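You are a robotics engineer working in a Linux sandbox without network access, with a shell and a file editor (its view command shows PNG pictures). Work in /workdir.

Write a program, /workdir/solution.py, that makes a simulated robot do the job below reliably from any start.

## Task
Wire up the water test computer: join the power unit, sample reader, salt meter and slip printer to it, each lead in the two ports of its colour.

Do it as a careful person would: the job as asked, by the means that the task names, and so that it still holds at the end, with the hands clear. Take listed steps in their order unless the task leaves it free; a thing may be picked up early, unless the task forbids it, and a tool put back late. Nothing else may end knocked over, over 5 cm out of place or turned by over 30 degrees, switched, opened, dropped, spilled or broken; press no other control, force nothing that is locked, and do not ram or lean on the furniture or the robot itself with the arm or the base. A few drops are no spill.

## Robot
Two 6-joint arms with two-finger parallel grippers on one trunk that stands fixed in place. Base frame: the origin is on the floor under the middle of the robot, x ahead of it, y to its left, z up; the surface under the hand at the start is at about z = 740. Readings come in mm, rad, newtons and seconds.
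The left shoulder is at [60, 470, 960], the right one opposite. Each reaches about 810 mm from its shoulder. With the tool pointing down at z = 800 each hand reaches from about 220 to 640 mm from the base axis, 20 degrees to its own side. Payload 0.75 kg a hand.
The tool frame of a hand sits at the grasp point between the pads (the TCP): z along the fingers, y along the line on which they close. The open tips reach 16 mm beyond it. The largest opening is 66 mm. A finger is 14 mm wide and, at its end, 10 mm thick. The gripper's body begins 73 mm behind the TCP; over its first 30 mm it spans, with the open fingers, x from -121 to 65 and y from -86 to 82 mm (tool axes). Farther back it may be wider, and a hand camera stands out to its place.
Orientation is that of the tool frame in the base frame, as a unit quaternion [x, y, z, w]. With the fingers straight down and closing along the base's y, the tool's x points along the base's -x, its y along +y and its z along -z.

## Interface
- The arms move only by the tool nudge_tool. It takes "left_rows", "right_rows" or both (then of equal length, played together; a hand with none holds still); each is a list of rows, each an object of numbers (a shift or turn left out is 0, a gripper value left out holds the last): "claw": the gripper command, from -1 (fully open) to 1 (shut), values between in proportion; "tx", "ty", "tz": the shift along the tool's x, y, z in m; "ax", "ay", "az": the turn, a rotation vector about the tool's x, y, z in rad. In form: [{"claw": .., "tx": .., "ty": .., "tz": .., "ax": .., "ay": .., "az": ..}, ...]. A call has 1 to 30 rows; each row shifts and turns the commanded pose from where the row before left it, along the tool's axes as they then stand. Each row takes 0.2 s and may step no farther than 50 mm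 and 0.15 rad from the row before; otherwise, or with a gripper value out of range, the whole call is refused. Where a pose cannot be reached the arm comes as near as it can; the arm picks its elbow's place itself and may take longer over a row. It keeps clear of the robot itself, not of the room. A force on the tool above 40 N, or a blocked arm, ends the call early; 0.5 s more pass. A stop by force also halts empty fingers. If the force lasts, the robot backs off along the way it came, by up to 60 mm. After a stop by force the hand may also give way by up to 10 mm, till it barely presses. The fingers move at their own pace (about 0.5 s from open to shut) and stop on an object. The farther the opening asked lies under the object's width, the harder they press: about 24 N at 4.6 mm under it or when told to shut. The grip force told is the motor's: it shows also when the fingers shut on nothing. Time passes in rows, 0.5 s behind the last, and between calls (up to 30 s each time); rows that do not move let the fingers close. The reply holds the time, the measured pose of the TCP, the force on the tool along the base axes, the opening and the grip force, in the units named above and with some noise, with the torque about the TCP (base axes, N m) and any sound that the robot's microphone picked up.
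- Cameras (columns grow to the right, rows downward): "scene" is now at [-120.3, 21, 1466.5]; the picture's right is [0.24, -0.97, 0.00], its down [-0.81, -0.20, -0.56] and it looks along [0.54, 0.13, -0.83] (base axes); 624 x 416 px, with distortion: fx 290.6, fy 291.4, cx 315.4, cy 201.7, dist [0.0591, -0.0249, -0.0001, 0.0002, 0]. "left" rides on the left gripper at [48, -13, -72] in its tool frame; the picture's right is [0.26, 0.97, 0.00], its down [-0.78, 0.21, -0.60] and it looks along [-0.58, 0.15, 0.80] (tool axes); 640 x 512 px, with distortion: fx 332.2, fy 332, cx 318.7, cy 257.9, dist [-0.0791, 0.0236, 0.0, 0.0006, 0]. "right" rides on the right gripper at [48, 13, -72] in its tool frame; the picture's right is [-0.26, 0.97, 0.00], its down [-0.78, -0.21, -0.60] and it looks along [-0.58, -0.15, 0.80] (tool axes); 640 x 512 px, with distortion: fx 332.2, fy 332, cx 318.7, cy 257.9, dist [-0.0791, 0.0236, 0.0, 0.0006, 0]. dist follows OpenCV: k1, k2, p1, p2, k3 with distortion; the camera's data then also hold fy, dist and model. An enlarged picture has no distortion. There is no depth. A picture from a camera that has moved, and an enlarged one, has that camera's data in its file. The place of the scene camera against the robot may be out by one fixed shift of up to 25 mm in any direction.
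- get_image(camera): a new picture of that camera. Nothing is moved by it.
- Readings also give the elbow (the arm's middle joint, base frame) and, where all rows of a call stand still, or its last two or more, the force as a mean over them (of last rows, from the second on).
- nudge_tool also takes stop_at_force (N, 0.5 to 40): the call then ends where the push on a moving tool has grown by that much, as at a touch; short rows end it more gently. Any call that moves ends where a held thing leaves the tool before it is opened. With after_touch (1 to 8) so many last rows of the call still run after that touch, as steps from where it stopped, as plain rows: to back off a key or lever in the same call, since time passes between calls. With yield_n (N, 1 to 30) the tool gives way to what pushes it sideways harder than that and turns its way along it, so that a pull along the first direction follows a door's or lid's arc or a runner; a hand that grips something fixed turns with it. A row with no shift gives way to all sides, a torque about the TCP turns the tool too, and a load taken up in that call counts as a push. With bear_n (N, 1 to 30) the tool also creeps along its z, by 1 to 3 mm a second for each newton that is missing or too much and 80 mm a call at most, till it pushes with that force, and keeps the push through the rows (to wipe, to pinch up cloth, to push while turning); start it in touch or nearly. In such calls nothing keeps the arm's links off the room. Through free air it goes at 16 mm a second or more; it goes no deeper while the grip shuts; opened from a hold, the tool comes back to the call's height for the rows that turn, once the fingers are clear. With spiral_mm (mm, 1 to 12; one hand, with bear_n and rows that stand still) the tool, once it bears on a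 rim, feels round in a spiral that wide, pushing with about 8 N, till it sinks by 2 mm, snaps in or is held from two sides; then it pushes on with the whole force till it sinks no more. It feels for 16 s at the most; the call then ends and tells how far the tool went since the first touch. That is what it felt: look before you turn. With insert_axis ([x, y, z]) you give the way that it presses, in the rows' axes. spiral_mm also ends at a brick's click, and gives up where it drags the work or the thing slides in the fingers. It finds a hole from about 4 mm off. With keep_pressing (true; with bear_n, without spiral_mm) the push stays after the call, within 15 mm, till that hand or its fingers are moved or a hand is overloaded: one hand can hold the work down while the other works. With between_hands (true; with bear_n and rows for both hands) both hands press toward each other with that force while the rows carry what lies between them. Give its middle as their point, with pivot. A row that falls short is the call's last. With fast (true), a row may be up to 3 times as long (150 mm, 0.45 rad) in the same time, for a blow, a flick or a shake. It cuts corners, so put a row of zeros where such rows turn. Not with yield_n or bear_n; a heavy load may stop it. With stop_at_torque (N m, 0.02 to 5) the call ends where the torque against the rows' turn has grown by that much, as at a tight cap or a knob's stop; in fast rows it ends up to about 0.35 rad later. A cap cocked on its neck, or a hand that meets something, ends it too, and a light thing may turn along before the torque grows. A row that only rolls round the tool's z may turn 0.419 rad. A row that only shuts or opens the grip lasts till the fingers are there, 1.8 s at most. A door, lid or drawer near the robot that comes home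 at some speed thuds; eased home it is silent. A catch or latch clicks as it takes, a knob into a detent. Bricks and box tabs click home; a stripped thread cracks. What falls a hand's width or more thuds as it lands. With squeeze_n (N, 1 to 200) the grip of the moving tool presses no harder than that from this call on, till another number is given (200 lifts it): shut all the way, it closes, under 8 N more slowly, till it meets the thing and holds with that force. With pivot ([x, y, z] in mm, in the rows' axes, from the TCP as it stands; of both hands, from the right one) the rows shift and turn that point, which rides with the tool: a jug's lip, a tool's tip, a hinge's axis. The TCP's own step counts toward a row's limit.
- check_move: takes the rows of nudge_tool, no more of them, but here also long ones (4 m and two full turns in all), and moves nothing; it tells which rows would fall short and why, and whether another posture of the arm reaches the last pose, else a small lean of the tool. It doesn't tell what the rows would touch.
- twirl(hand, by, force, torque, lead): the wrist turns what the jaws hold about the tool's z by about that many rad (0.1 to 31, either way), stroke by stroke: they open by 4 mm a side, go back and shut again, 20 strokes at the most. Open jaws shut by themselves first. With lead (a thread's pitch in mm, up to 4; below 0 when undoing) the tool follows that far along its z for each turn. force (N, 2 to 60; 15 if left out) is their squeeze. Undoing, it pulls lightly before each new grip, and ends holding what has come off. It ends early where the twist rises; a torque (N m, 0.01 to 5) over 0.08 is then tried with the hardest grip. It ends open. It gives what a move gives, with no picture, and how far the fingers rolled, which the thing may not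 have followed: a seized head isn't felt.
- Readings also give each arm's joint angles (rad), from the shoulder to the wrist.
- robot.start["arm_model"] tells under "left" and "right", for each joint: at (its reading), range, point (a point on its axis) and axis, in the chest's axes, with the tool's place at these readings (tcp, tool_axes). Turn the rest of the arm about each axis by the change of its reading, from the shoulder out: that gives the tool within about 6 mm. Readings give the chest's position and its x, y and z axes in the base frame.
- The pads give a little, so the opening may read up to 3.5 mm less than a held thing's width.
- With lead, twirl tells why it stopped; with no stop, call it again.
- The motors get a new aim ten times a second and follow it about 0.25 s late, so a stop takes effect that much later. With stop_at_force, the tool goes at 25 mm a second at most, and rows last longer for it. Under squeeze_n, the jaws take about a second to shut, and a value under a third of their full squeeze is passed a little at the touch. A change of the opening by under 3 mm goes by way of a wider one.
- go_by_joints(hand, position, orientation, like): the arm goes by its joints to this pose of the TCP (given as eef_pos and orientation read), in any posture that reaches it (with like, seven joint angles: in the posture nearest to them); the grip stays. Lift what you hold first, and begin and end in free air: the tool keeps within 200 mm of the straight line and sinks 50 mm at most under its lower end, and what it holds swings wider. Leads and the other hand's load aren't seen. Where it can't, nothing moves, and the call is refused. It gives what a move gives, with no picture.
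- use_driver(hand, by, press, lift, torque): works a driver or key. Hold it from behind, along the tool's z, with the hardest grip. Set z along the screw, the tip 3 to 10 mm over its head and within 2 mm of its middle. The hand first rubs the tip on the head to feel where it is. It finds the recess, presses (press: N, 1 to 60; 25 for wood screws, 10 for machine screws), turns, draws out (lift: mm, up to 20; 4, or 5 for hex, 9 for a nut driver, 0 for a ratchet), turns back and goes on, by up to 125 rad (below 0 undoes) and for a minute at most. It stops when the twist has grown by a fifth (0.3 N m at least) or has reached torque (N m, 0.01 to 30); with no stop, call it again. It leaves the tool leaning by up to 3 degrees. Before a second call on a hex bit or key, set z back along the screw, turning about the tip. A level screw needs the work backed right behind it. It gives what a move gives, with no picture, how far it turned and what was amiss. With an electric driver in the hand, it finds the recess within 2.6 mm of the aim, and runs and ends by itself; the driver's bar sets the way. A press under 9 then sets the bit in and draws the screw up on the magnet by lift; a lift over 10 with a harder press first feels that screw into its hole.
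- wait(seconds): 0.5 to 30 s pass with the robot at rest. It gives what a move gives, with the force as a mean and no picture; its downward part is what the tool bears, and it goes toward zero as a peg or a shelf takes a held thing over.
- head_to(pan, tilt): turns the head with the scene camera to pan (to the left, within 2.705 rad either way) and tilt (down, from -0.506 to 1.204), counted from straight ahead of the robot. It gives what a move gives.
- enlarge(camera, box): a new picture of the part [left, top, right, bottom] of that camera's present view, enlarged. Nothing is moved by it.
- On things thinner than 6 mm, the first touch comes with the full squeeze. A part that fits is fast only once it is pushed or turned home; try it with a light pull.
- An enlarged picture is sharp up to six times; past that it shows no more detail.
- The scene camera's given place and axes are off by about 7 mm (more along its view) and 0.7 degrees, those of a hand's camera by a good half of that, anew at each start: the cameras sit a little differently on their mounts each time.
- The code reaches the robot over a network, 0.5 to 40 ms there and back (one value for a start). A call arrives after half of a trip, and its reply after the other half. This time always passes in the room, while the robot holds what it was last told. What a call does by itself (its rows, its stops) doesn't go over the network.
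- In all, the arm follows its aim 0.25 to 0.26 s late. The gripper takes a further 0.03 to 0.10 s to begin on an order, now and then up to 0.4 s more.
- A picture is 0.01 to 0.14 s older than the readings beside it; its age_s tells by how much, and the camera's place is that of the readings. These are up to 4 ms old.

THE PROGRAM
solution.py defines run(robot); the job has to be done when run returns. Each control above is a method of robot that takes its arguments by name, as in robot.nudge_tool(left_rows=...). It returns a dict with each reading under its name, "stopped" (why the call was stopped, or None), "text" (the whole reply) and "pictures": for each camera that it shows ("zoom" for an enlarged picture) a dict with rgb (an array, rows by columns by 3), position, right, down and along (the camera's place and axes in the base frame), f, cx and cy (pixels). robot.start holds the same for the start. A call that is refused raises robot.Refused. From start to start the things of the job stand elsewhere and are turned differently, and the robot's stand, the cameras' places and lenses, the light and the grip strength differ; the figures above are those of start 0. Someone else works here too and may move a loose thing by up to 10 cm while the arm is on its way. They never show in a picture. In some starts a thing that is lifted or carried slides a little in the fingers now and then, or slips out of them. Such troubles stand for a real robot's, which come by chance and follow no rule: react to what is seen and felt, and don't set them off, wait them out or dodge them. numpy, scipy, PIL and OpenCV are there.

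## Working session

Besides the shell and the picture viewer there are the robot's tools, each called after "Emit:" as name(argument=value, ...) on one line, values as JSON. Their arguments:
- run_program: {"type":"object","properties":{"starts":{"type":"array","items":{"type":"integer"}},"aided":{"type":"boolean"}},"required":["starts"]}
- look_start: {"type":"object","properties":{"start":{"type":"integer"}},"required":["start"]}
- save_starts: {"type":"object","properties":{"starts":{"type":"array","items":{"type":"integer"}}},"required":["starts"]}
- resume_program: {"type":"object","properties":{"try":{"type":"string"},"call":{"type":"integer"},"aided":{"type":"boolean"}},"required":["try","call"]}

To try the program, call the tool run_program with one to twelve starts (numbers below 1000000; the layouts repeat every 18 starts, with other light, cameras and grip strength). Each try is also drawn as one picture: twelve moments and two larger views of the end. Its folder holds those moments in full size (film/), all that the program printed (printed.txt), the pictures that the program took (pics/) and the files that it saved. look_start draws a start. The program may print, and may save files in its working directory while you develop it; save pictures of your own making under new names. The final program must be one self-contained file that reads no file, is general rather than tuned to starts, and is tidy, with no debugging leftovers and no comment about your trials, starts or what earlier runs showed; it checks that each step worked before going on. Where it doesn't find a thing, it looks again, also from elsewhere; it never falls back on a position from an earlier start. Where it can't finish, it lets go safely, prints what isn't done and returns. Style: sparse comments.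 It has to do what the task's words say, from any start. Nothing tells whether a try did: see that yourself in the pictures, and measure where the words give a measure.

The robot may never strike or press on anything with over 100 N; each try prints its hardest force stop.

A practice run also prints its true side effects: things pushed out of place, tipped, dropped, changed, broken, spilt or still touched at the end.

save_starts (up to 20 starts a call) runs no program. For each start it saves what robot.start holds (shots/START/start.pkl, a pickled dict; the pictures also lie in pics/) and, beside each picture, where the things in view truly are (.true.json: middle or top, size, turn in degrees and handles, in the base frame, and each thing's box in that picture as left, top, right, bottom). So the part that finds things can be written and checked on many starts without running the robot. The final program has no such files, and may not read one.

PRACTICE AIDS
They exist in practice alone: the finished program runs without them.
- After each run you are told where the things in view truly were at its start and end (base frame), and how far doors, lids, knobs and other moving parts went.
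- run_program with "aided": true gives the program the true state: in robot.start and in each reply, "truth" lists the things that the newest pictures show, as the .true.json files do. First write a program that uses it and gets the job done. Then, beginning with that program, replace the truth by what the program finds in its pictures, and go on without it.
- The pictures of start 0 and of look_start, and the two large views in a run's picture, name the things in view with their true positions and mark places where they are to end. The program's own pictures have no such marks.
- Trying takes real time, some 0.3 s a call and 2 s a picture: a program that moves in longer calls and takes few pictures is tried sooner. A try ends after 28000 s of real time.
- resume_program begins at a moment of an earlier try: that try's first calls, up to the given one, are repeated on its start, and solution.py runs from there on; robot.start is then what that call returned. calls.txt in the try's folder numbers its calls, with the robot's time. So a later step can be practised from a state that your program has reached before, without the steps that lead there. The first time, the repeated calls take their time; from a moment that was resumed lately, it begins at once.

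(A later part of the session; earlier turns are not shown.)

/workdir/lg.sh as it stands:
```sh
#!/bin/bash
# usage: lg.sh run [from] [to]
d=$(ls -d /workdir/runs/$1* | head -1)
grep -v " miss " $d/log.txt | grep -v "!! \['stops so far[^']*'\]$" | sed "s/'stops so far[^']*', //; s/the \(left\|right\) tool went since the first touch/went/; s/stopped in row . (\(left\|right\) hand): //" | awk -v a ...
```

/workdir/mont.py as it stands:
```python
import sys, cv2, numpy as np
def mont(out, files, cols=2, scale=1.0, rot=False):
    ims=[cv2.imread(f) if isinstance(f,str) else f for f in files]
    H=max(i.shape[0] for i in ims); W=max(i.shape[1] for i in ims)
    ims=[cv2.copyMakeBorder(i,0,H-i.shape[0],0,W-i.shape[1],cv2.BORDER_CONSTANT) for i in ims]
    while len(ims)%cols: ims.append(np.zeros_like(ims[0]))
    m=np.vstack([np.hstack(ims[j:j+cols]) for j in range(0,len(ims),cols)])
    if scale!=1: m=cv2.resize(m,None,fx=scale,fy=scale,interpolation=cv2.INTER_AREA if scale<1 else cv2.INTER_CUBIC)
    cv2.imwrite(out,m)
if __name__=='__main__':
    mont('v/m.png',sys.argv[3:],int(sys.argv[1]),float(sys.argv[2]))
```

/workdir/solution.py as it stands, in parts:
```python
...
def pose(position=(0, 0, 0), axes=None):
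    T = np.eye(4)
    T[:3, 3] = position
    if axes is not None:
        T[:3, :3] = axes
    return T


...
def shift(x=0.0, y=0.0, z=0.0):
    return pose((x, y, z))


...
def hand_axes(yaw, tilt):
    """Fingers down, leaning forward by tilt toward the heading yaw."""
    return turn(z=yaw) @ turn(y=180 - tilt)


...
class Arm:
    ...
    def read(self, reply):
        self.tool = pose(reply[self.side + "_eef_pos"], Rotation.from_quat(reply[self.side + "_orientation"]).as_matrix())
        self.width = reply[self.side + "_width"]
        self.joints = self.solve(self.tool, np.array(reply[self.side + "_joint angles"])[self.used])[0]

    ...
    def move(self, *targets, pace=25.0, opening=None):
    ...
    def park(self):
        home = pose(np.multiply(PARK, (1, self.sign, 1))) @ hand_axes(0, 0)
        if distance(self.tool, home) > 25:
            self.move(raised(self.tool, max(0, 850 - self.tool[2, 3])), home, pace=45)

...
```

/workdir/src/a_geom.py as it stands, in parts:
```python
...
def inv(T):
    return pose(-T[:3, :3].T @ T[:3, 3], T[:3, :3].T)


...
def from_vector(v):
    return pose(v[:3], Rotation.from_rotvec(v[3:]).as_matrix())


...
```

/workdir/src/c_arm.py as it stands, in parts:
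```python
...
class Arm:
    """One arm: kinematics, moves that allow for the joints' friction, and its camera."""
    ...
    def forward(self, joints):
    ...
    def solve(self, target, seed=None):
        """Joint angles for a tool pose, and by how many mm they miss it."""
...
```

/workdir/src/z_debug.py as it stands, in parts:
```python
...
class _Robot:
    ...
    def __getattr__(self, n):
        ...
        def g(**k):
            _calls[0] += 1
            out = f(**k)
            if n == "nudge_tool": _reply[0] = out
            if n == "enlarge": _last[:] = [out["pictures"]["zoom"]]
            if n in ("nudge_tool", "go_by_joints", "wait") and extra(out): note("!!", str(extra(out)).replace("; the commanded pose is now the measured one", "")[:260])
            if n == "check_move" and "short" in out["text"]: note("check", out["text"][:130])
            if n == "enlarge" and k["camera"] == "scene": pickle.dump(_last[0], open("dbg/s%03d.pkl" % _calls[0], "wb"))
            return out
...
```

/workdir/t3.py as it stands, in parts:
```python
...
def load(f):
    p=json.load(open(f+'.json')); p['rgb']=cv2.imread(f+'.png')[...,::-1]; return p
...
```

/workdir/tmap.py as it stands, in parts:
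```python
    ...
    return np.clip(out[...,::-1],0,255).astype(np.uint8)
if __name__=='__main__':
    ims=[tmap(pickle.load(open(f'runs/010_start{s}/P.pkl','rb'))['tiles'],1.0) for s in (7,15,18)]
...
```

```bash
cd /workdir; W=190 ./lg.sh 013_start9 | grep "before\|push\|Trouble\|plan\|went\|COMB\|grip\|cross" | sed 's/the force on the tool passed its limit at/LIMIT/; s/(the readings are from after the stop)//' | cut -c1-150
```

```text
#34 p4 crossings (yellow, black)
#35 p4 plan the yellow port of the computer <489 59 747 y-6> left tilt 26.00 cost 7.36 spot <460 174 747 y0>
#42 p6 grip 17.00
#57 p8 crossings (black)
#58 p8 plan the black port of the computer <485 107 747 y29> left tilt 20.00 cost 0.04 spot None
#65 p10 grip 17.00
#79 p17 before (read, [-3.8 -0.1 -3.6], seen, [-3.8 -0.0 -3.2], both, [-3.6 0.1 -3.5 0.2 -0.1 -0.6], 0.68, 0.94)
#80 p17 !! ['went: [0.4, -4.6, -2.0]', 'LIMIT 40 N ']
#81 p18 push 12 6.93 False (read, [3.1 -7.2 2.3], seen, [2.8 -7.9 2.3], both, [3.2 -7.7 2.2 0.2 1.0 -0.3], 0.78, 0.00)
#82 p18 !! ['went: [0.4, -3.1, -2.9]', 'LIMIT 40 N ']
#83 p19 push 18 6.92 False (read, [3.1 -11.7 -1.0], seen, [4.2 -12.4 -1.9], both, [4.5 -12.3 -2.2 0.3 3.0 -1.5], 0.68, 0.00)
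#84 p19 !! ['went: [0.6, -4.4, -2.3]', 'LIMIT 40 N ']
#85 p20 push 24 6.80 False (read, [3.1 -17.7 -3.8], seen, [2.8 -18.8 -4.0], both, [3.0 -18.7 -4.2 0.5 5.7 -2.1], 0.60, 0.00)
#98 p27 before (read, [-2.7 -0.3 -0.4], seen, [-2.0 -0.5 -0.6], both, [-1.8 -0.5 -0.7 0.2 0.0 0.3], 0.73, 0.97)
#99 p27 !! ['went: [4.9, 0.4, 0.1]', 'heard: snap', 'it sank and bears again, or is held from two sides']
#99 p27 push 12 -1.61 True 
#107 p27 plan the red port of the salt meter <456 -319 747 y9> right tilt 20.00 cost 0.08 spot None
#114 p29 grip 17.10
#125 p35 before (read, [-2.6 -0.2 -0.5], seen, [-2.8 -0.1 -0.4], both, [-2.7 -0.3 -1.1 -0.1 0.6 -0.8], 0.82, 0.98)
#126 p35 !! ['went: [42.6, 0.3, -2.2]', 'heard: snap', 'it sank and bears again, or is held from two sides']
#126 p35 push 12 -30.46 True 
#134 p35 plan the blue port of the sample reader <413 495 747 y12> left tilt 14.00 cost 0.13 spot None
#141 p37 grip 16.90
#152 p43 before (read, [-1.3 0.7 -0.2], seen, [-0.9 0.4 -0.5], both, [-1.0 0.4 -0.3 0.3 0.4 0.0], 0.97, 0.99)
#153 p43 !! ['went: [5.4, -0.1, 0.2]', 'heard: snap', 'it sank and bears again, or is held from two sides']
#153 p43 push 12 -0.91 True 
#161 p43 plan the black port of the power unit <405 243 747 y3> left tilt 20.00 cost 0.04 spot None
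#168 p45 grip 16.80
#179 p51 before (read, [-1.5 -1.0 0.5], seen, [-1.7 -1.2 0.6], both, [-1.3 -1.3 0.1 -0.1 -0.2 -0.7], 0.83, 0.94)
#180 p51 !! ['went: [4.3, -0.1, -0.1]', 'heard: snap', 'it sank and bears again, or is held from two sides']
#180 p51 push 12 -2.28 True 
#188 p51 plan the yellow port of the computer <462 169 747 y18> left tilt 14.00 cost 15.48 spot <406 84 747 y18>
#196 p53 grip 18.70
#216 p57 plan the yellow port of the computer <419 85 747 y15> right tilt 44.00 cost 9.74 spot None
#223 p59 grip 17.00
#234 p65 before (read, [-2.5 0.2 -0.8], seen, [-2.2 0.2 -0.7], both, [-1.9 0.1 -0.4 -0.2 -0.7 -0.2], 0.56, 0.98)
#235 p65 !! ['went: [5.2, 1.0, 0.3]', 'heard: snap', 'LIMIT 40 N ']
#235 p65 push 12 -1.12 True 
#253 p69 plan the black port of the computer <440 -453 747 y-12> right tilt 26.00 cost 44.39 spot <352 138 747 y53>
Trouble: no black plug lies where it was seen.
Trouble: no arm reaches the black plug.
Trouble: no arm reaches the black plug.
#304 p83 plan the blue port of the computer <447 341 747 y42> left tilt 32.00 cost 1.15 spot None
#308 p85 COMB -27.00 31.00
#315 p85 grip 3.40
Trouble: the fingers did not close cleanly on the blue plug.
#331 p89 plan the blue port of the computer <471 365 747 y42> left tilt 32.00 cost 1.15 spot None
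#335 p91 COMB -45.00 31.00
#343 p91 grip 3.30
Trouble: the fingers did not close cleanly on the blue plug.
#349 p91 plan the blue port of the computer <499 392 747 y42> left tilt 44.00 cost 4.77 spot None
#353 p93 COMB 15.00 -21
#360 p93 grip 17.20
#371 p99 before (read, [-2.1 -0.5 0.1], seen, [-2.1 -0.5 -0.2], both, [-0.9 -1.0 -0.9 0.1 0.5 -0.4], 0.71, 1.00)
#372 p99 !! ['went: [0.0, -0.6, -1.4]', 'LIMIT 40 N ']
#373 p100 push 12 7.15 False (read, [1.8 -2.8 -3.0], seen, [1.8 -3.2 -2.9], both, [1.8 -3.1 -2.4 0.5 0.4 0.4], 0.56, 0.00)
Trouble: the blue port of the computer is not where it was seen.
#390 p103 plan the red port of the computer <438 -152 747 y-42> right tilt 14.00 cost 7.00 spot <388 -42 747 y-18>
#397 p105 grip 17.00
#407 p105 plan the red port of the computer <391 -41 747 y3> left tilt 32.00 cost 1.62 spot None
#414 p107 grip 16.70
#425 p113 before (read, [-2.0 -0.7 -0.4], seen, [-1.7 -0.9 -0.5], both, [-1.8 -0.9 -0.6 0.1 0.4 0.2], 0.94, 0.97)
#426 p113 !! ['went: [0.1, -0.1, -0.2]', 'LIMIT 40 N ']
#427 p114 push 12 11.64 False (read, [2.4 -0.1 -1.7], seen, [2.6 -0.7 -1.5], both, [2.4 -0.7 -1.2 0.4 0.9 0.7], 0.95, 1.00)
#439 p120 before (read, [-2.6 -0.3 -1.0], seen, [-2.2 -0.5 -0.7], both, [-2.3 -0.5 -0.8 0.2 0.5 0.0], 0.95, 0.97)
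#440 p120 !! ['went: [0.2, -4.2, 0.3]', 'LIMIT 40 N ']
#441 p121 push 12 13.03 False (read, [1.0 -9.6 7.8], seen, [1.1 -10.5 8.0], both, [1.1 -10.7 8.0 -1.3 0.9 -0.4], 0.85, 0.00)
#453 p127 before (read, [-2.2 -0.4 -0.3], seen, [-1.8 -0.4 -0.5], both, [-1.9 -0.5 -0.6 0.1 0.1 0.3], 0.94, 0.99)
#454 p127 !! ['went: [0.8, -1.3, -2.3]', 'LIMIT 40 N ']
#455 p128 push 12 12.73 False (read, [1.2 -5.5 -7.6], seen, [1.3 -6.2 -7.1], both, [1.2 -6.4 -7.1 1.0 3.8 -1.9], 0.97, 0.98)
Trouble: the plug did not snap into the red port of the computer.
#468 p128 plan the red port of the computer <475 110 747 y26> left tilt 26.00 cost 0.32 spot None
#472 p130 COMB -9.00 31.00
#479 p130 grip 17.10
#490 p136 before (read, [-2.7 -0.1 -0.6], seen, [-2.1 -0.2 -0.5], both, [-2.3 -0.2 -0.7 -0.2 0.5 0.5], 0.88, 0.96)
#491 p136 !! ['went: [0.2, 0.0, -0.4]', 'LIMIT 40 N ']
#492 p137 push 12 11.51 False (read, [2.5 -0.1 -2.0], seen, [2.4 -0.9 -1.6], both, [2.2 -1.0 -1.3 0.7 1.9 1.0], 0.96, 1.00)
#504 p143 before (read, [-2.6 -0.3 -0.6], seen, [-2.0 -0.3 -0.6], both, [-2.1 -0.3 -0.8 0.2 0.2 0.4], 0.93, 0.98)
#505 p143 !! ['went: [5.6, 0.5, 0.3]', 'heard: snap', 'LIMIT 40 N ']
#505 p143 push 12 -0.92 True 
#513 p143 plan the yellow port of the slip printer <475 -97 747 y0> right tilt 20.00 cost 0.04 spot None
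#520 p145 grip 17.00
#531 p151 before (read, [-2.5 -0.8 -0.9], seen, [-2.6 -0.8 -0.8], both, [-2.9 -0.8 -0.7 0.2 0.1 -0.2], 0.80, 0.99)
#532 p151 !! ['went: [5.4, 0.4, 0.2]', 'heard: snap', 'it sank and bears again, or is held from two sides']
#532 p151 push 12 -0.16 True 
#550 p155 plan the black port of the computer <503 191 747 y18> left tilt 14.00 cost 0.50 spot None
#554 p157 COMB -21.00 13.00
#561 p157 grip 16.70
#575 p164 before (read, [-2.3 1.5 -1.5], seen, [-2.5 1.0 -0.8], both, [-1.7 1.3 -1.4 0.3 -0.7 0.2], 0.75, 0.96)
#576 p164 !! ['went: [0.3, -3.6, -0.7]', 'LIMIT 40 N ']
#577 p165 push 12 7.74 False (read, [2.3 -6.8 6.5], seen, [2.5 -7.6 6.2], both, [3.4 -7.4 5.5 -0.1 0.5 -0.1], 0.76, 0.00)
#591 p172 before (read, [-2.4 -0.1 -0.4], seen, [-2.6 -0.3 -0.2], both, [-2.0 -0.1 -0.4 0.1 -1.1 -0.1], 0.81, 0.99)
#592 p172 !! ['went: [5.0, -0.2, 0.2]', 'heard: snap', 'it sank and bears again, or is held from two sides']
#592 p172 push 12 -2.21 True 
#600 p172 plan the blue port of the computer <430 61 747 y-99> left tilt 26.00 cost 4.51 spot None
#604 p174 COMB 23.00 -15.00
#611 p174 grip 17.00
#624 p180 before (read, [-2.6 -0.1 -1.6], seen, [-2.4 -0.1 -1.4], both, [-2.7 -0.2 -1.1 -0.3 -0.1 -0.1], 0.91, 0.99)
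#625 p180 !! ['went: [-0.1, -1.5, -0.8]', 'LIMIT 40 N ']
#626 p181 push 12 7.12 False (read, [1.9 -7.8 11.1], seen, [-0.2 -8.3 6.8], both, [-0.2 -8.4 6.8 -1.7 0.6 -0.2], 0.93, 0.00)
#640 p187 before (read, [-2.7 -0.2 1.1], seen, [-2.6 -0.1 0.5], both, [-2.8 -0.1 0.7 0.2 0.1 -0.3], 0.93, 0.94)
#641 p187 !! ['went: [0.1, -1.9, 0.8]', 'LIMIT 40 N ']
#642 p188 push 12 7.36 False (read, [1.6 -10.4 17.8], seen, [-1.2 -10.1 12.6], both, [-1.4 -10.1 12.6 -1.0 0.3 -0.5], 0.94, 0.00)
#655 p194 before (read, [-1.6 0.5 0.3], seen, [-1.8 -0.0 0.8], both, [-1.9 -0.1 1.0 0.0 0.1 0.1], 0.95, 1.00)
#656 p194 !! ['went: [1.9, 0.9, -0.1]', 'LIMIT 40 N ']
#657 p195 push 12 4.26 False (read, [4.7 0.9 -1.2], seen, [5.1 0.2 -0.7], both, [5.0 0.1 -0.8 0.7 0.2 0.6], 0.95, 0.00)
#659 p196 push 18 3.20 False (read, [5.8 1.2 -1.4], seen, [6.2 0.2 -0.8], both, [6.1 0.1 -0.7 0.9 1.3 1.4], 0.94, 0.00)
#661 p197 push 24 2.79 False (read, [6.2 1.4 -1.4], seen, [6.8 0.3 -0.9], both, [6.7 0.2 -0.9 1.4 1.7 1.8], 0.94, 0.00)
Trouble: the plug did not snap into the blue port of the computer.
#674 p197 plan the blue port of the computer <521 47 747 y-21> left tilt 38.00 cost 1.72 spot None
#678 p199 COMB -27.00 31.00
#684 p199 grip 21.90
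Trouble: the fingers did not close cleanly on the blue plug.
#690 p199 plan the blue port of the computer <520 48 747 y-24> left tilt 44.00 cost 3.94 spot None
#694 p201 COMB -5.00 25.00
#701 p201 grip 21.80
Trouble: the fingers did not close cleanly on the blue plug.
#707 p201 plan the blue port of the computer <520 50 747 y-24> left tilt 32.00 cost 1.15 spot None
#711 p203 COMB -27.00 31.00
#717 p203 grip 17.40
#730 p209 before (read, [-5.4 -3.0 -0.9], seen, [-5.3 -3.7 -0.8], both, [-5.6 -3.6 -0.0 -0.3 -1.7 0.1], 0.32, 0.00)
#731 p209 !! ['went: [3.6, -3.4, 5.8]', 'LIMIT 40 N ']
#732 p210 push 12 9.92 False (read, [-0.9 -7.0 6.0], seen, [-1.5 -5.0 6.2], both, [-1.5 -5.4 2.0 -0.6 4.2 0.2], 0.58, 0.00)
Trouble: the blue port of the computer is not where it was seen.
#749 p213 plan the blue port of the computer <484 51 747 y-30> left tilt 38.00 cost 2.02 spot None
#753 p215 COMB -27.00 31.00
#760 p215 grip 8.50
Trouble: the fingers did not close cleanly on the blue plug.
```

```bash
cd /workdir && cat lib.py | head -20; cat > j1.py <<'EOF'
import pickle, sys, numpy as np
np.set_printoptions(suppress=True, linewidth=220, precision=1, formatter={'float':lambda v:'%5.1f'%v})
d=pickle.load(open(sys.argv[1]+'/rec.pkl','rb'))
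a,b=int(sys.argv[2]),int(sys.argv[3])
for r in d['rec']:
    if a<=r['n']<=b:
        print(r['n'], r['side'][0], len(r['rows']), 'dq',1000*(r['joints']-r['joints0']).clip(-.0999,.0999),'lead',1000*(r['cj']-r['joints']),'F',np.array(r['force']), 'B' if r['options'] else '')
print(np.degrees(r['joints']))
EOF
python3 j1.py runs/013_start9 60 81; python3 j1.py runs/013_start9 408 442
```

```text
import glob, pickle
for f in sorted(glob.glob('/workdir/src/[a-y]_*.py')): exec(open(f).read())
from mont import mont
def note(*a): pass
np.set_printoptions(suppress=True, linewidth=200, precision=2)
def draw(view,T,outlines,img=None,col=(0,255,0),gamma=0.75):
    if img is None: img=(255*(np.clip(view.rgb[...,::-1],0,255)/255)**gamma).astype(np.uint8).copy()
    for o in outlines:
        P,n=o(view,T); px=view.project(apply(T,P))
        for p,s in zip(px,view.shows(px)): cv2.circle(img,tuple(np.clip(p*4,-1e5,1e5).astype(int)),5,col if s else (255,0,255),-1,shift=2)
    return img
61 l 2 dq [-12.4  13.7  76.1 -22.6 -99.9 -18.7] lead [ -4.4   6.5   9.0  -4.5 -10.5  -1.3] F [  3.5  -3.9   4.8] 
63 l 1 dq [ -0.6  32.8   8.9  -8.1 -43.0  14.2] lead [ -3.0   9.6   6.0  -2.8  -8.6   1.7] F [  3.8  -4.1   4.2] 
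64 l 1 dq [ -0.6  10.7  -3.7   5.2   1.4  -2.7] lead [ -3.6   4.6  11.7  -1.1 -17.5   2.0] F [ -4.9   2.7   5.3] 
65 l 1 dq [ -0.9  -0.7   2.3   1.2  -5.5  -0.2] lead [ -2.8   5.3   9.4  -2.3 -12.0   2.3] F [  3.0  -6.3   8.1] 
66 l 8 dq [-97.0 -99.9  99.9  30.4 -99.9 -99.9] lead [ -2.2  13.6   2.7  -7.5  -6.3   6.2] F [  3.3  -3.7   4.7] 
70 l 2 dq [-47.0  86.8 -99.9  66.0  83.0 -73.2] lead [ -4.2   9.2 -10.4  -2.4   2.7   5.0] F [-12.2   8.8   1.9] 
72 l 1 dq [-16.8  23.1 -48.2  14.6  25.4 -24.0] lead [ -3.3   9.3  -9.7  -5.4  -0.9   6.3] F [-14.0   8.8   2.4] 
74 l 1 dq [ -8.9  16.4 -36.8  10.6  18.9 -20.1] lead [ -5.7   6.1  -4.9  -1.8  -3.9  -4.7] F [-13.0   9.2   1.9] 
76 l 1 dq [ -5.0   1.8  -1.6   6.5  -5.1 -16.7] lead [ -2.8 -18.9   9.0  -6.9  -7.8   2.1] F [  8.9  -7.6  -1.2] 
77 l 1 dq [  0.5  -0.0   6.4  -5.0  -3.9  -1.3] lead [  2.7 -24.2   7.7 -10.1  -3.2   7.3] F [ 12.7  -9.2  -3.1] 
78 l 1 dq [  2.9  -1.1   3.4  -1.2  -1.8   2.1] lead [  1.1 -28.4   3.6  -8.2   6.7   8.1] F [ 12.9  -9.0  -5.2] 
80 l 5 dq [ -3.5  25.4 -81.9  40.7  69.9 -39.6] lead [  4.6 -53.8  85.4 -48.9 -63.2  47.8] F [  6.4  -5.8   0.9] B
[ -3.4 -23.1 127.5   0.3  74.7  -3.3]
408 l 17 dq [ 99.9  99.9 -99.9 -99.9 -99.9  99.9] lead [  1.6  15.3 -13.6  10.2   7.6  -6.7] F [ -8.9  22.3   1.7] 
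410 l 2 dq [ -7.5   9.7  59.1 -21.7 -73.9  36.0] lead [ -2.5  18.2  -0.6  10.6   0.1  -6.3] F [  0.2  -4.7   4.6] 
412 l 1 dq [ -1.1  36.7  13.3 -18.6 -43.3  26.1] lead [ -2.7  22.5 -10.4  18.1   5.2 -14.4] F [  2.5  -5.3   3.3] 
413 l 1 dq [ -4.1  11.1  -2.7   8.6  -3.9 -11.7] lead [ -0.6  20.5 -21.5  18.8   6.2  -7.3] F [ -9.1  18.0   5.0] 
414 l 1 dq [ -0.2   2.0  -4.1   0.9   1.6  -1.7] lead [ -0.4  18.5 -17.4  18.0   4.6  -5.6] F [ -6.2  12.8   5.4] 
415 l 11 dq [-99.9 -99.9  99.9 -99.9 -99.9 -82.5] lead [  0.3  21.8  -6.1  15.4   9.6 -14.1] F [ -0.6   0.7   4.4] 
418 l 2 dq [-28.7  58.8 -99.9  98.3  71.2 -90.2] lead [ -0.4  22.0 -18.1   0.3  17.9   3.7] F [-10.7  11.9   2.3] 
420 l 1 dq [-20.1  23.9 -39.3   0.6   4.0 -22.6] lead [ -1.2  21.1 -18.3   1.3  14.7  -7.6] F [-12.0  11.3   2.9] 
422 l 1 dq [-14.5  10.7 -29.7  35.3   6.8 -57.8] lead [ -1.0  21.4 -19.1   4.3  17.3  -2.1] F [-12.8  11.5   3.4] 
424 l 1 dq [ -1.5   3.5  -6.4  -0.7   1.4   0.2] lead [ -1.6  17.9 -13.4  -0.6  14.9  -3.2] F [-12.6  11.2   2.6] 
426 l 5 dq [ -9.0  19.3 -45.7  44.0  37.0 -45.6] lead [  7.4  -1.4  32.3 -44.6 -22.0  42.4] F [ -4.4   1.5   2.7] B
428 l 4 dq [ 25.2 -27.5  61.9 -27.4 -10.4  55.3] lead [  4.6 -29.0   8.3  -3.7   0.6   3.1] F [ 12.7 -13.8  -6.0] 
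429 l 4 dq [ 49.7 -63.9  99.9 -86.9 -51.3  99.9] lead [  2.5  17.3   1.4   4.3   4.6  -6.5] F [  2.2  -2.1   4.0] 
432 l 2 dq [-29.6  36.5 -77.4  33.3  16.9 -75.5] lead [ -4.0  16.0 -14.1  11.9   8.8 -14.4] F [-11.2  11.7   3.7] 
434 l 1 dq [-23.2  21.5 -44.7  19.3   5.7 -47.4] lead [ -1.5  16.9 -13.4   1.8   3.0  -0.9] F [-11.6  11.2   3.3] 
436 l 1 dq [-10.0  13.9 -31.6  16.6   0.7 -29.7] lead [ -5.0  13.3  -8.7   9.6   3.0  -9.7] F [-12.2  12.0   3.2] 
438 l 1 dq [ -6.8   0.8  -8.7  27.2   9.9 -32.0] lead [ -3.5 -26.2  -9.2   6.9   6.7  -1.9] F [ -2.7   2.1  -6.6] 
440 l 5 dq [ -2.3   5.8 -54.4  64.1  29.5 -53.6] lead [ -1.3 -32.0  45.1 -57.3 -22.8  51.7] F [ -4.8   5.4   0.3] B
442 l 4 dq [ 18.9 -33.2  61.2 -19.2 -15.2  40.3] lead [  7.1 -28.4   9.6  -7.4  -3.8  12.0] F [ 14.6 -13.7  -6.0] 
[ -3.4 -23.1 127.5   0.3  74.7  -3.3]
```

```bash
cd /workdir && cat > j2.py <<'EOF'
from lib import *
import sys, types, matplotlib
EOF
python3 -c "import matplotlib" 2>&1; cat > j2.py <<'EOF'
from lib import *
import sys, types
def load(run):
    d=pickle.load(open(run+'/rec.pkl','rb'))
    st=dict(d['start']); st['pictures']={'left':None,'right':None}
    rb=types.SimpleNamespace(start=st)
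    arms={s:Arm(rb,s) for s in ('left','right')}
    return d['rec'],arms
def scatter(panels,cols=3,size=(400,260),name='v/m.png'):
    ims=[]
    for title,xs,ys,cs in panels:
        im=np.full((size[1],size[0],3),255,np.uint8)
        xs=np.asarray(xs,float); ys=np.asarray(ys,float)
        x0,x1=np.percentile(xs,[0.5,99.5]); y0,y1=np.percentile(ys,[0.5,99.5])
        X=lambda x:int(30+(x-x0)/(x1-x0+1e-9)*(size[0]-40)); Y=lambda y:int(size[1]-20-(y-y0)/(y1-y0+1e-9)*(size[1]-40))
        cv2.line(im,(X(0),0),(X(0),size[1]),(200,200,200)); cv2.line(im,(0,Y(0)),(size[0],Y(0)),(200,200,200))
        for x,y,c in zip(xs,ys,cs): cv2.circle(im,(X(x),Y(y)),2,[(255,0,0),(0,0,255),(0,160,0),(0,0,0)][int(c)],-1)
        cv2.putText(im,'%s x[%.2f,%.2f] y[%.2f,%.2f]'%(title,x0,x1,y0,y1),(3,13),0,0.42,(0,0,0))
        ims.append(im)
    while len(ims)%cols: ims.append(ims[0]*0)
    cv2.imwrite(name,np.vstack([np.hstack(ims[i:i+cols]) for i in range(0,len(ims),cols)]))
if __name__=='__main__':
    rec,arms=load(sys.argv[1]); side=sys.argv[2]; arm=arms[side]
    L=[];Tq=[];D=[];Q=[]
    for r in rec:
        if r['side']==side and not r['options'] and not r['stopped'] and np.allclose(r['after'],r['command']):
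            J=arm.forward(r['joints'])[1]
            Tq.append(-(J[:3].T@np.array(r['force'])/1000+J[3:].T@np.array(r['torque']))); L.append(1000*(r['cj']-r['joints'])); D.append(1000*(r['joints']-r['joints0']));Q.append(r['joints'])
    L,Tq,D,Q=map(np.array,(L,Tq,D,Q))
    scatter([('j%d lead/torque'%(j+1),L[:,j],Tq[:,j],np.where(D[:,j]>3,1,np.where(D[:,j]<-3,0,2))) for j in range(6)])
EOF
python3 j2.py runs/013_start9 left
```

```text
Traceback (most recent call last):
  File "<string>", line 1, in <module>
    import matplotlib
ModuleNotFoundError: No module named 'matplotlib'
```

View /workdir/v/m.png

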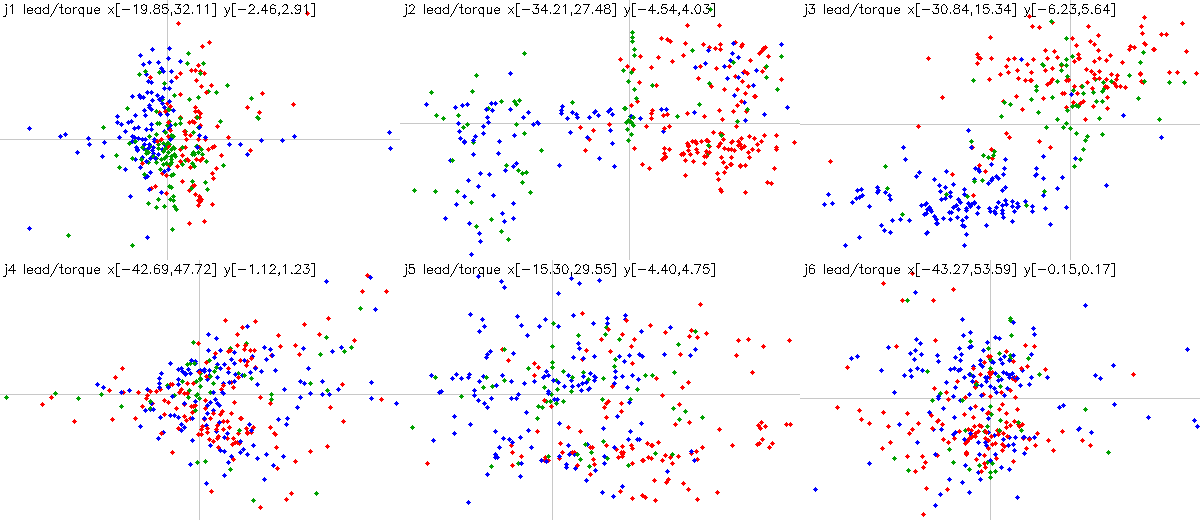

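```bash
cd /workdir && cat > j3.py <<'EOF'
from j2 import *
def last_dir(arm,r):
    # joint motion of the command over the last row
    row=r['rows'][-1]; v=np.array([row.get(k,0) for k in ('tx','ty','tz','ax','ay','az')])*[1000,1000,1000,1,1,1]
    prev=r['command']@inv(from_vector(v))
    return r['cj']-arm.solve(prev,r['cj'])[0]
def gather(run,side):
    rec,arms=load(run); arm=arms[side]; seg=0; out=[]
    for r in rec:
        if r['side']!=side: continue
        if r['options'] or r['stopped'] or not np.allclose(r['after'],r['command']): seg+=1; continue
        if 'tx' not in r['rows'][-1]: continue
        T,J=arm.forward(r['joints'])
        p=T[:3,3]-[400,0,800]
        A=np.eye(6); A[:3,3:]=-np.array([[0,-p[2],p[1]],[p[2],0,-p[0]],[-p[1],p[0],0]])
        if abs(r['joints'][4])<0.3 or np.linalg.norm(r['tool'][:3,3]-r['command'][:3,3])>25: continue
        out.append(dict(seg=seg,G=np.linalg.solve(J,A),lead=r['cj']-r['joints'],dq=r['joints']-r['joints0'],dl=last_dir(arm,r),q=r['joints'],z=T[2,3],n=r['n'],J=J,T=T,rows=len(r['rows']),held=r['held']))
    return out,seg+1
if __name__=='__main__':
  for run,side in [(sys.argv[1],sys.argv[2])]:
    D,ns=gather(run,side)
    A=[];b=[];meta=[]
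    for d in D:
        for j in range(6):
            if d['z']>775 and abs(d['dq'][j])>0.003 and d['dq'][j]*d['dl'][j]>0 and abs(d['dl'][j])>0.003:
                a=np.zeros(6*ns+12); a[6*d['seg']:6*d['seg']+6]=-d['G'][j]; a[6*ns+2*j+(d['dq'][j]>0)]=1
                A.append(a); b.append(d['lead'][j]); meta.append((j,d))
    A=np.array(A);b=np.array(b); w=np.ones(len(b))
    pri=np.r_[np.tile([1/10,1/10,1/10,1/0.03,1/.03,1/.03],ns),np.full(12,1/0.03)]*0.002
    for it in range(8):
        x=np.linalg.solve((A.T*w)@A+np.diag(pri**2),(A.T*w)@b); res=b-A@x; w=1/(1+(res/0.002)**2)
    print('edges',(x[6*ns:].reshape(6,2)*1000).round(1).tolist())
    js=np.array([m[0] for m in meta])
    print('mad',[round(1000*np.median(abs(res[js==j])),2) for j in range(6)])
    print((x[:6*ns].reshape(-1,6)*[1,1,1,1000,1000,1000])[:8].round(1))
    scatter([('j%d res vs lastrow'%(j+1),[np.clip(m[1]['dl'][j]*1000,-80,80) for m in meta if m[0]==j],1000*(res+(A[:,6*ns:]@x[6*ns:]))[js==j],[m[1]['dq'][j]>0 for m in meta if m[0]==j]) for j in range(6)]+
            [('j%d lead vs reach'%(j+1),[np.linalg.norm(m[1]['T'][:2,3]-[60,470*(1 if side=='left' else -1)]) for m in meta if m[0]==j],1000*(res+(A[:,6*ns:]@x[6*ns:]))[js==j],[m[1]['dq'][j]>0 for m in meta if m[0]==j]) for j in range(3)])
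EOF
python3 j3.py runs/013_start7 right; python3 j3.py runs/013_start9 left
```

```text
edges [[1.3, 6.1], [-27.7, 9.2], [-15.4, 0.1], [-4.9, -0.3], [-6.0, 4.8], [1.3, 3.9]]
mad [np.float64(1.74), np.float64(3.84), np.float64(2.32), np.float64(1.89), np.float64(2.33), np.float64(2.61)]
[[  1.3   3.8   3.5  17.1  14.2  -5.6]
 [  0.    0.    0.    0.    0.    0. ]
 [  0.    0.    0.    0.    0.    0. ]
 [ 20.9   4.6  11.3 -12.2  -8.9   3.6]
 [  0.    0.    0.    0.    0.    0. ]
 [  0.    0.    0.    0.    0.    0. ]
 [  0.    0.    0.    0.    0.    0. ]
 [  7.   -0.4  11.1   1.7 -18.2  -4.9]]
edges [[-1.5, 6.1], [-30.1, 4.4], [-13.9, 5.1], [-6.4, -1.2], [-6.8, 5.0], [1.5, 10.3]]
mad [np.float64(1.22), np.float64(3.75), np.float64(1.98), np.float64(2.58), np.float64(2.14), np.float64(2.9)]
[[  1.2  -2.7   5.8  -7.4  -7.8   1.7]
 [  0.    0.    0.    0.    0.    0. ]
 [  0.    0.    0.    0.    0.    0. ]
 [  3.2  -1.8   7.6  -8.8 -17.9   2.9]
 [  2.3  -2.3   4.8  -6.1 -14.2  -4.1]
 [ -0.7  -0.2   3.7  -3.2 -16.3  -8. ]
 [  4.4   1.7  -1.4   9.3 -25.2   1.7]
 [  1.6  -2.5   8.1 -18.3 -13.4  -0.7]]
```

View /workdir/v/m.png

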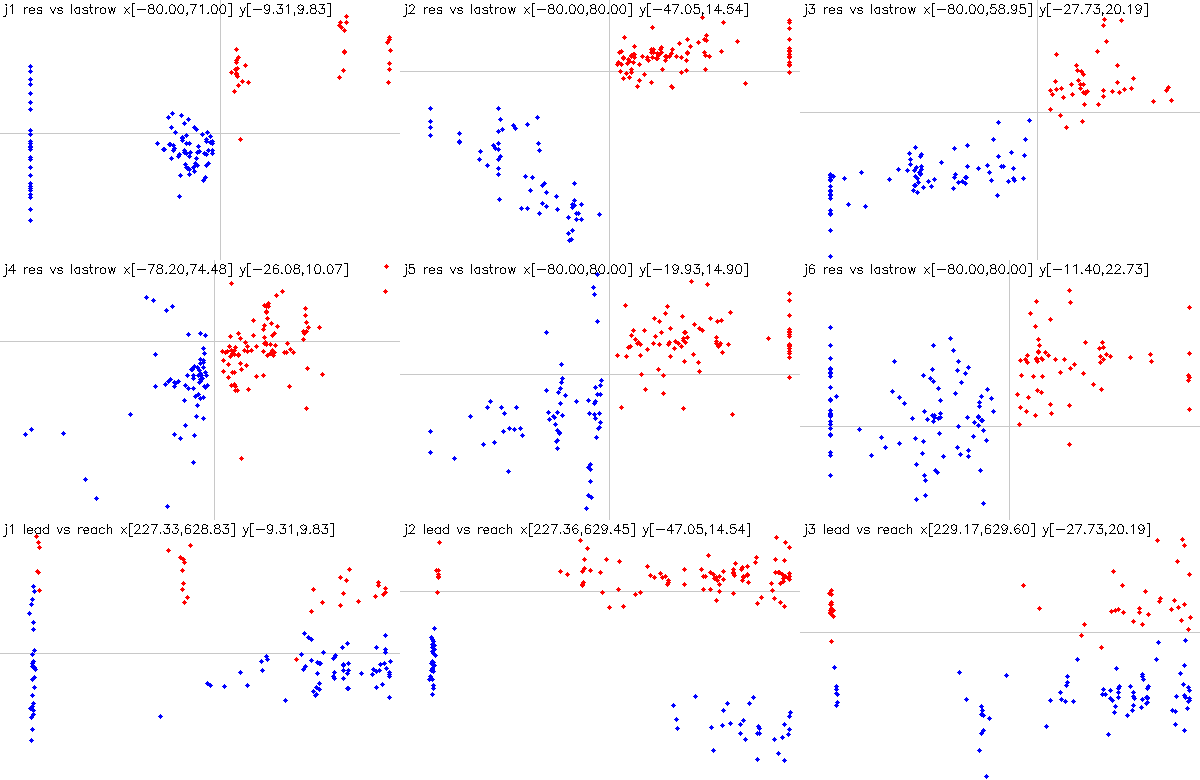

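```bash
cd /workdir && cat > exp1.py <<'EOF'

def run(robot):
    import pickle
    arm = Arm(robot, "left"); other = Arm(robot, "right"); other.park()
    log = []
    def rec(tag, r):
        arm.read(r); log.append(dict(tag=tag, clock=r["clock"], tool=arm.tool, q=np.array(r["left_joint angles"])[arm.used], joints=arm.joints, cj=arm.solve(arm.command)[0], command=arm.command, F=r["left_ft_force"], T=r["left_torque"], quat=r["left_orientation"]))
    def step(tag, d, waits=0, still=0):
        target = shift(*d) @ arm.command
        rows = arm.rows([target], 45) + [{}] * still; arm.command = target
        rec(tag, robot.nudge_tool(left_rows=rows))
        for _ in range(waits): rec("wait", robot.wait(seconds=0.5))
    arm.move(pose((400, 100, 830)) @ hand_axes(0, 26))
    rec("start", robot.wait(seconds=2))
    for d in (12, 12, 3, 3): step("x%d" % d, (d, 0, 0), 4)
    for k in range(4): step("x.5", (0.5, 0, 0), 1)
    for k in range(8): step("x-2", (-2, 0, 0), 1)
    for k in range(8): step("x+2", (2, 0, 0), 1)
    for k in range(10): step("z+3", (0, 0, 3), 1)
    for k in range(10): step("z-3", (0, 0, -3), 1)
    for k in range(6): step("y+2", (0, 2, 0), 1)
    for k in range(6): step("y-2", (0, -2, 0), 1)
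    rec("wait", robot.wait(seconds=10))
    pickle.dump(log, open("exp.pkl", "wb"))
def note(*a): pass
EOF
cat src/[a-c]_*.py exp1.py > solution.py
```

```text
(no output)
```

Emit:
run_program(starts=[9])

```text
start 9: the program ran to its end; ended at 130 s after 128 calls; force stops 0; side effects: none; picture: runs/014_start9/film.png
truly, at the start (base frame, mm): blue lead middle [328.0, 405.0, 743.0]; blue plug middle [430.0, 505.0, 747.0], turned -78.0 degrees; blue plug middle [461.0, 354.0, 747.0], turned -78.0 degrees; black lead middle [356.0, 121.0, 744.0]; black plug middle [422.0, 249.0, 747.0], turned -60.0 degrees; black plug middle [498.0, 116.0, 747.0], turned -61.0 degrees; yellow lead middle [373.0, 4.0, 744.0]; yellow plug middle [502.0, 67.0, 748.0], turned -97.0 degrees; yellow plug middle [486.0, -86.0, 747.0], turned -96.0 degrees; red lead middle [334.0, -246.0, 743.0]; red plug middle [444.0, -152.0, 747.0], turned -82.0 degrees; red plug middle [466.0, -305.0, 747.0], turned -82.0 degrees; salt meter middle [626.0, -123.0, 780.0], turned -89.0 degrees; test computer middle [637.0, 102.0, 877.0], turned -84.0 degrees; sample reader middle [635.0, 341.0, 791.0], turned -87.0 degrees; slip printer middle [634.0, -275.0, 805.0], turned -88.0 degrees
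truly, at the end (base frame, mm): blue lead middle [328.0, 405.0, 743.0]; blue plug middle [430.0, 505.0, 747.0], turned -78.0 degrees; blue plug middle [461.0, 354.0, 747.0], turned -78.0 degrees; black lead middle [356.0, 121.0, 744.0]; black plug middle [422.0, 249.0, 747.0], turned -60.0 degrees; yellow lead middle [373.0, 4.0, 744.0]; yellow plug middle [486.0, -86.0, 747.0], turned -96.0 degrees; red lead middle [334.0, -246.0, 743.0]; red plug middle [444.0, -152.0, 747.0], turned -82.0 degrees; red plug middle [466.0, -305.0, 747.0], turned -82.0 degrees; test computer middle [637.0, 102.0, 877.0], turned -84.0 degrees; salt meter middle [626.0, -123.0, 780.0], turned -89.0 degrees; sample reader middle [635.0, 341.0, 791.0], turned -87.0 degrees; slip printer middle [634.0, -275.0, 805.0], turned -88.0 degrees; power unit middle [656.0, 491.0, 783.0], turned -90.0 degrees
```

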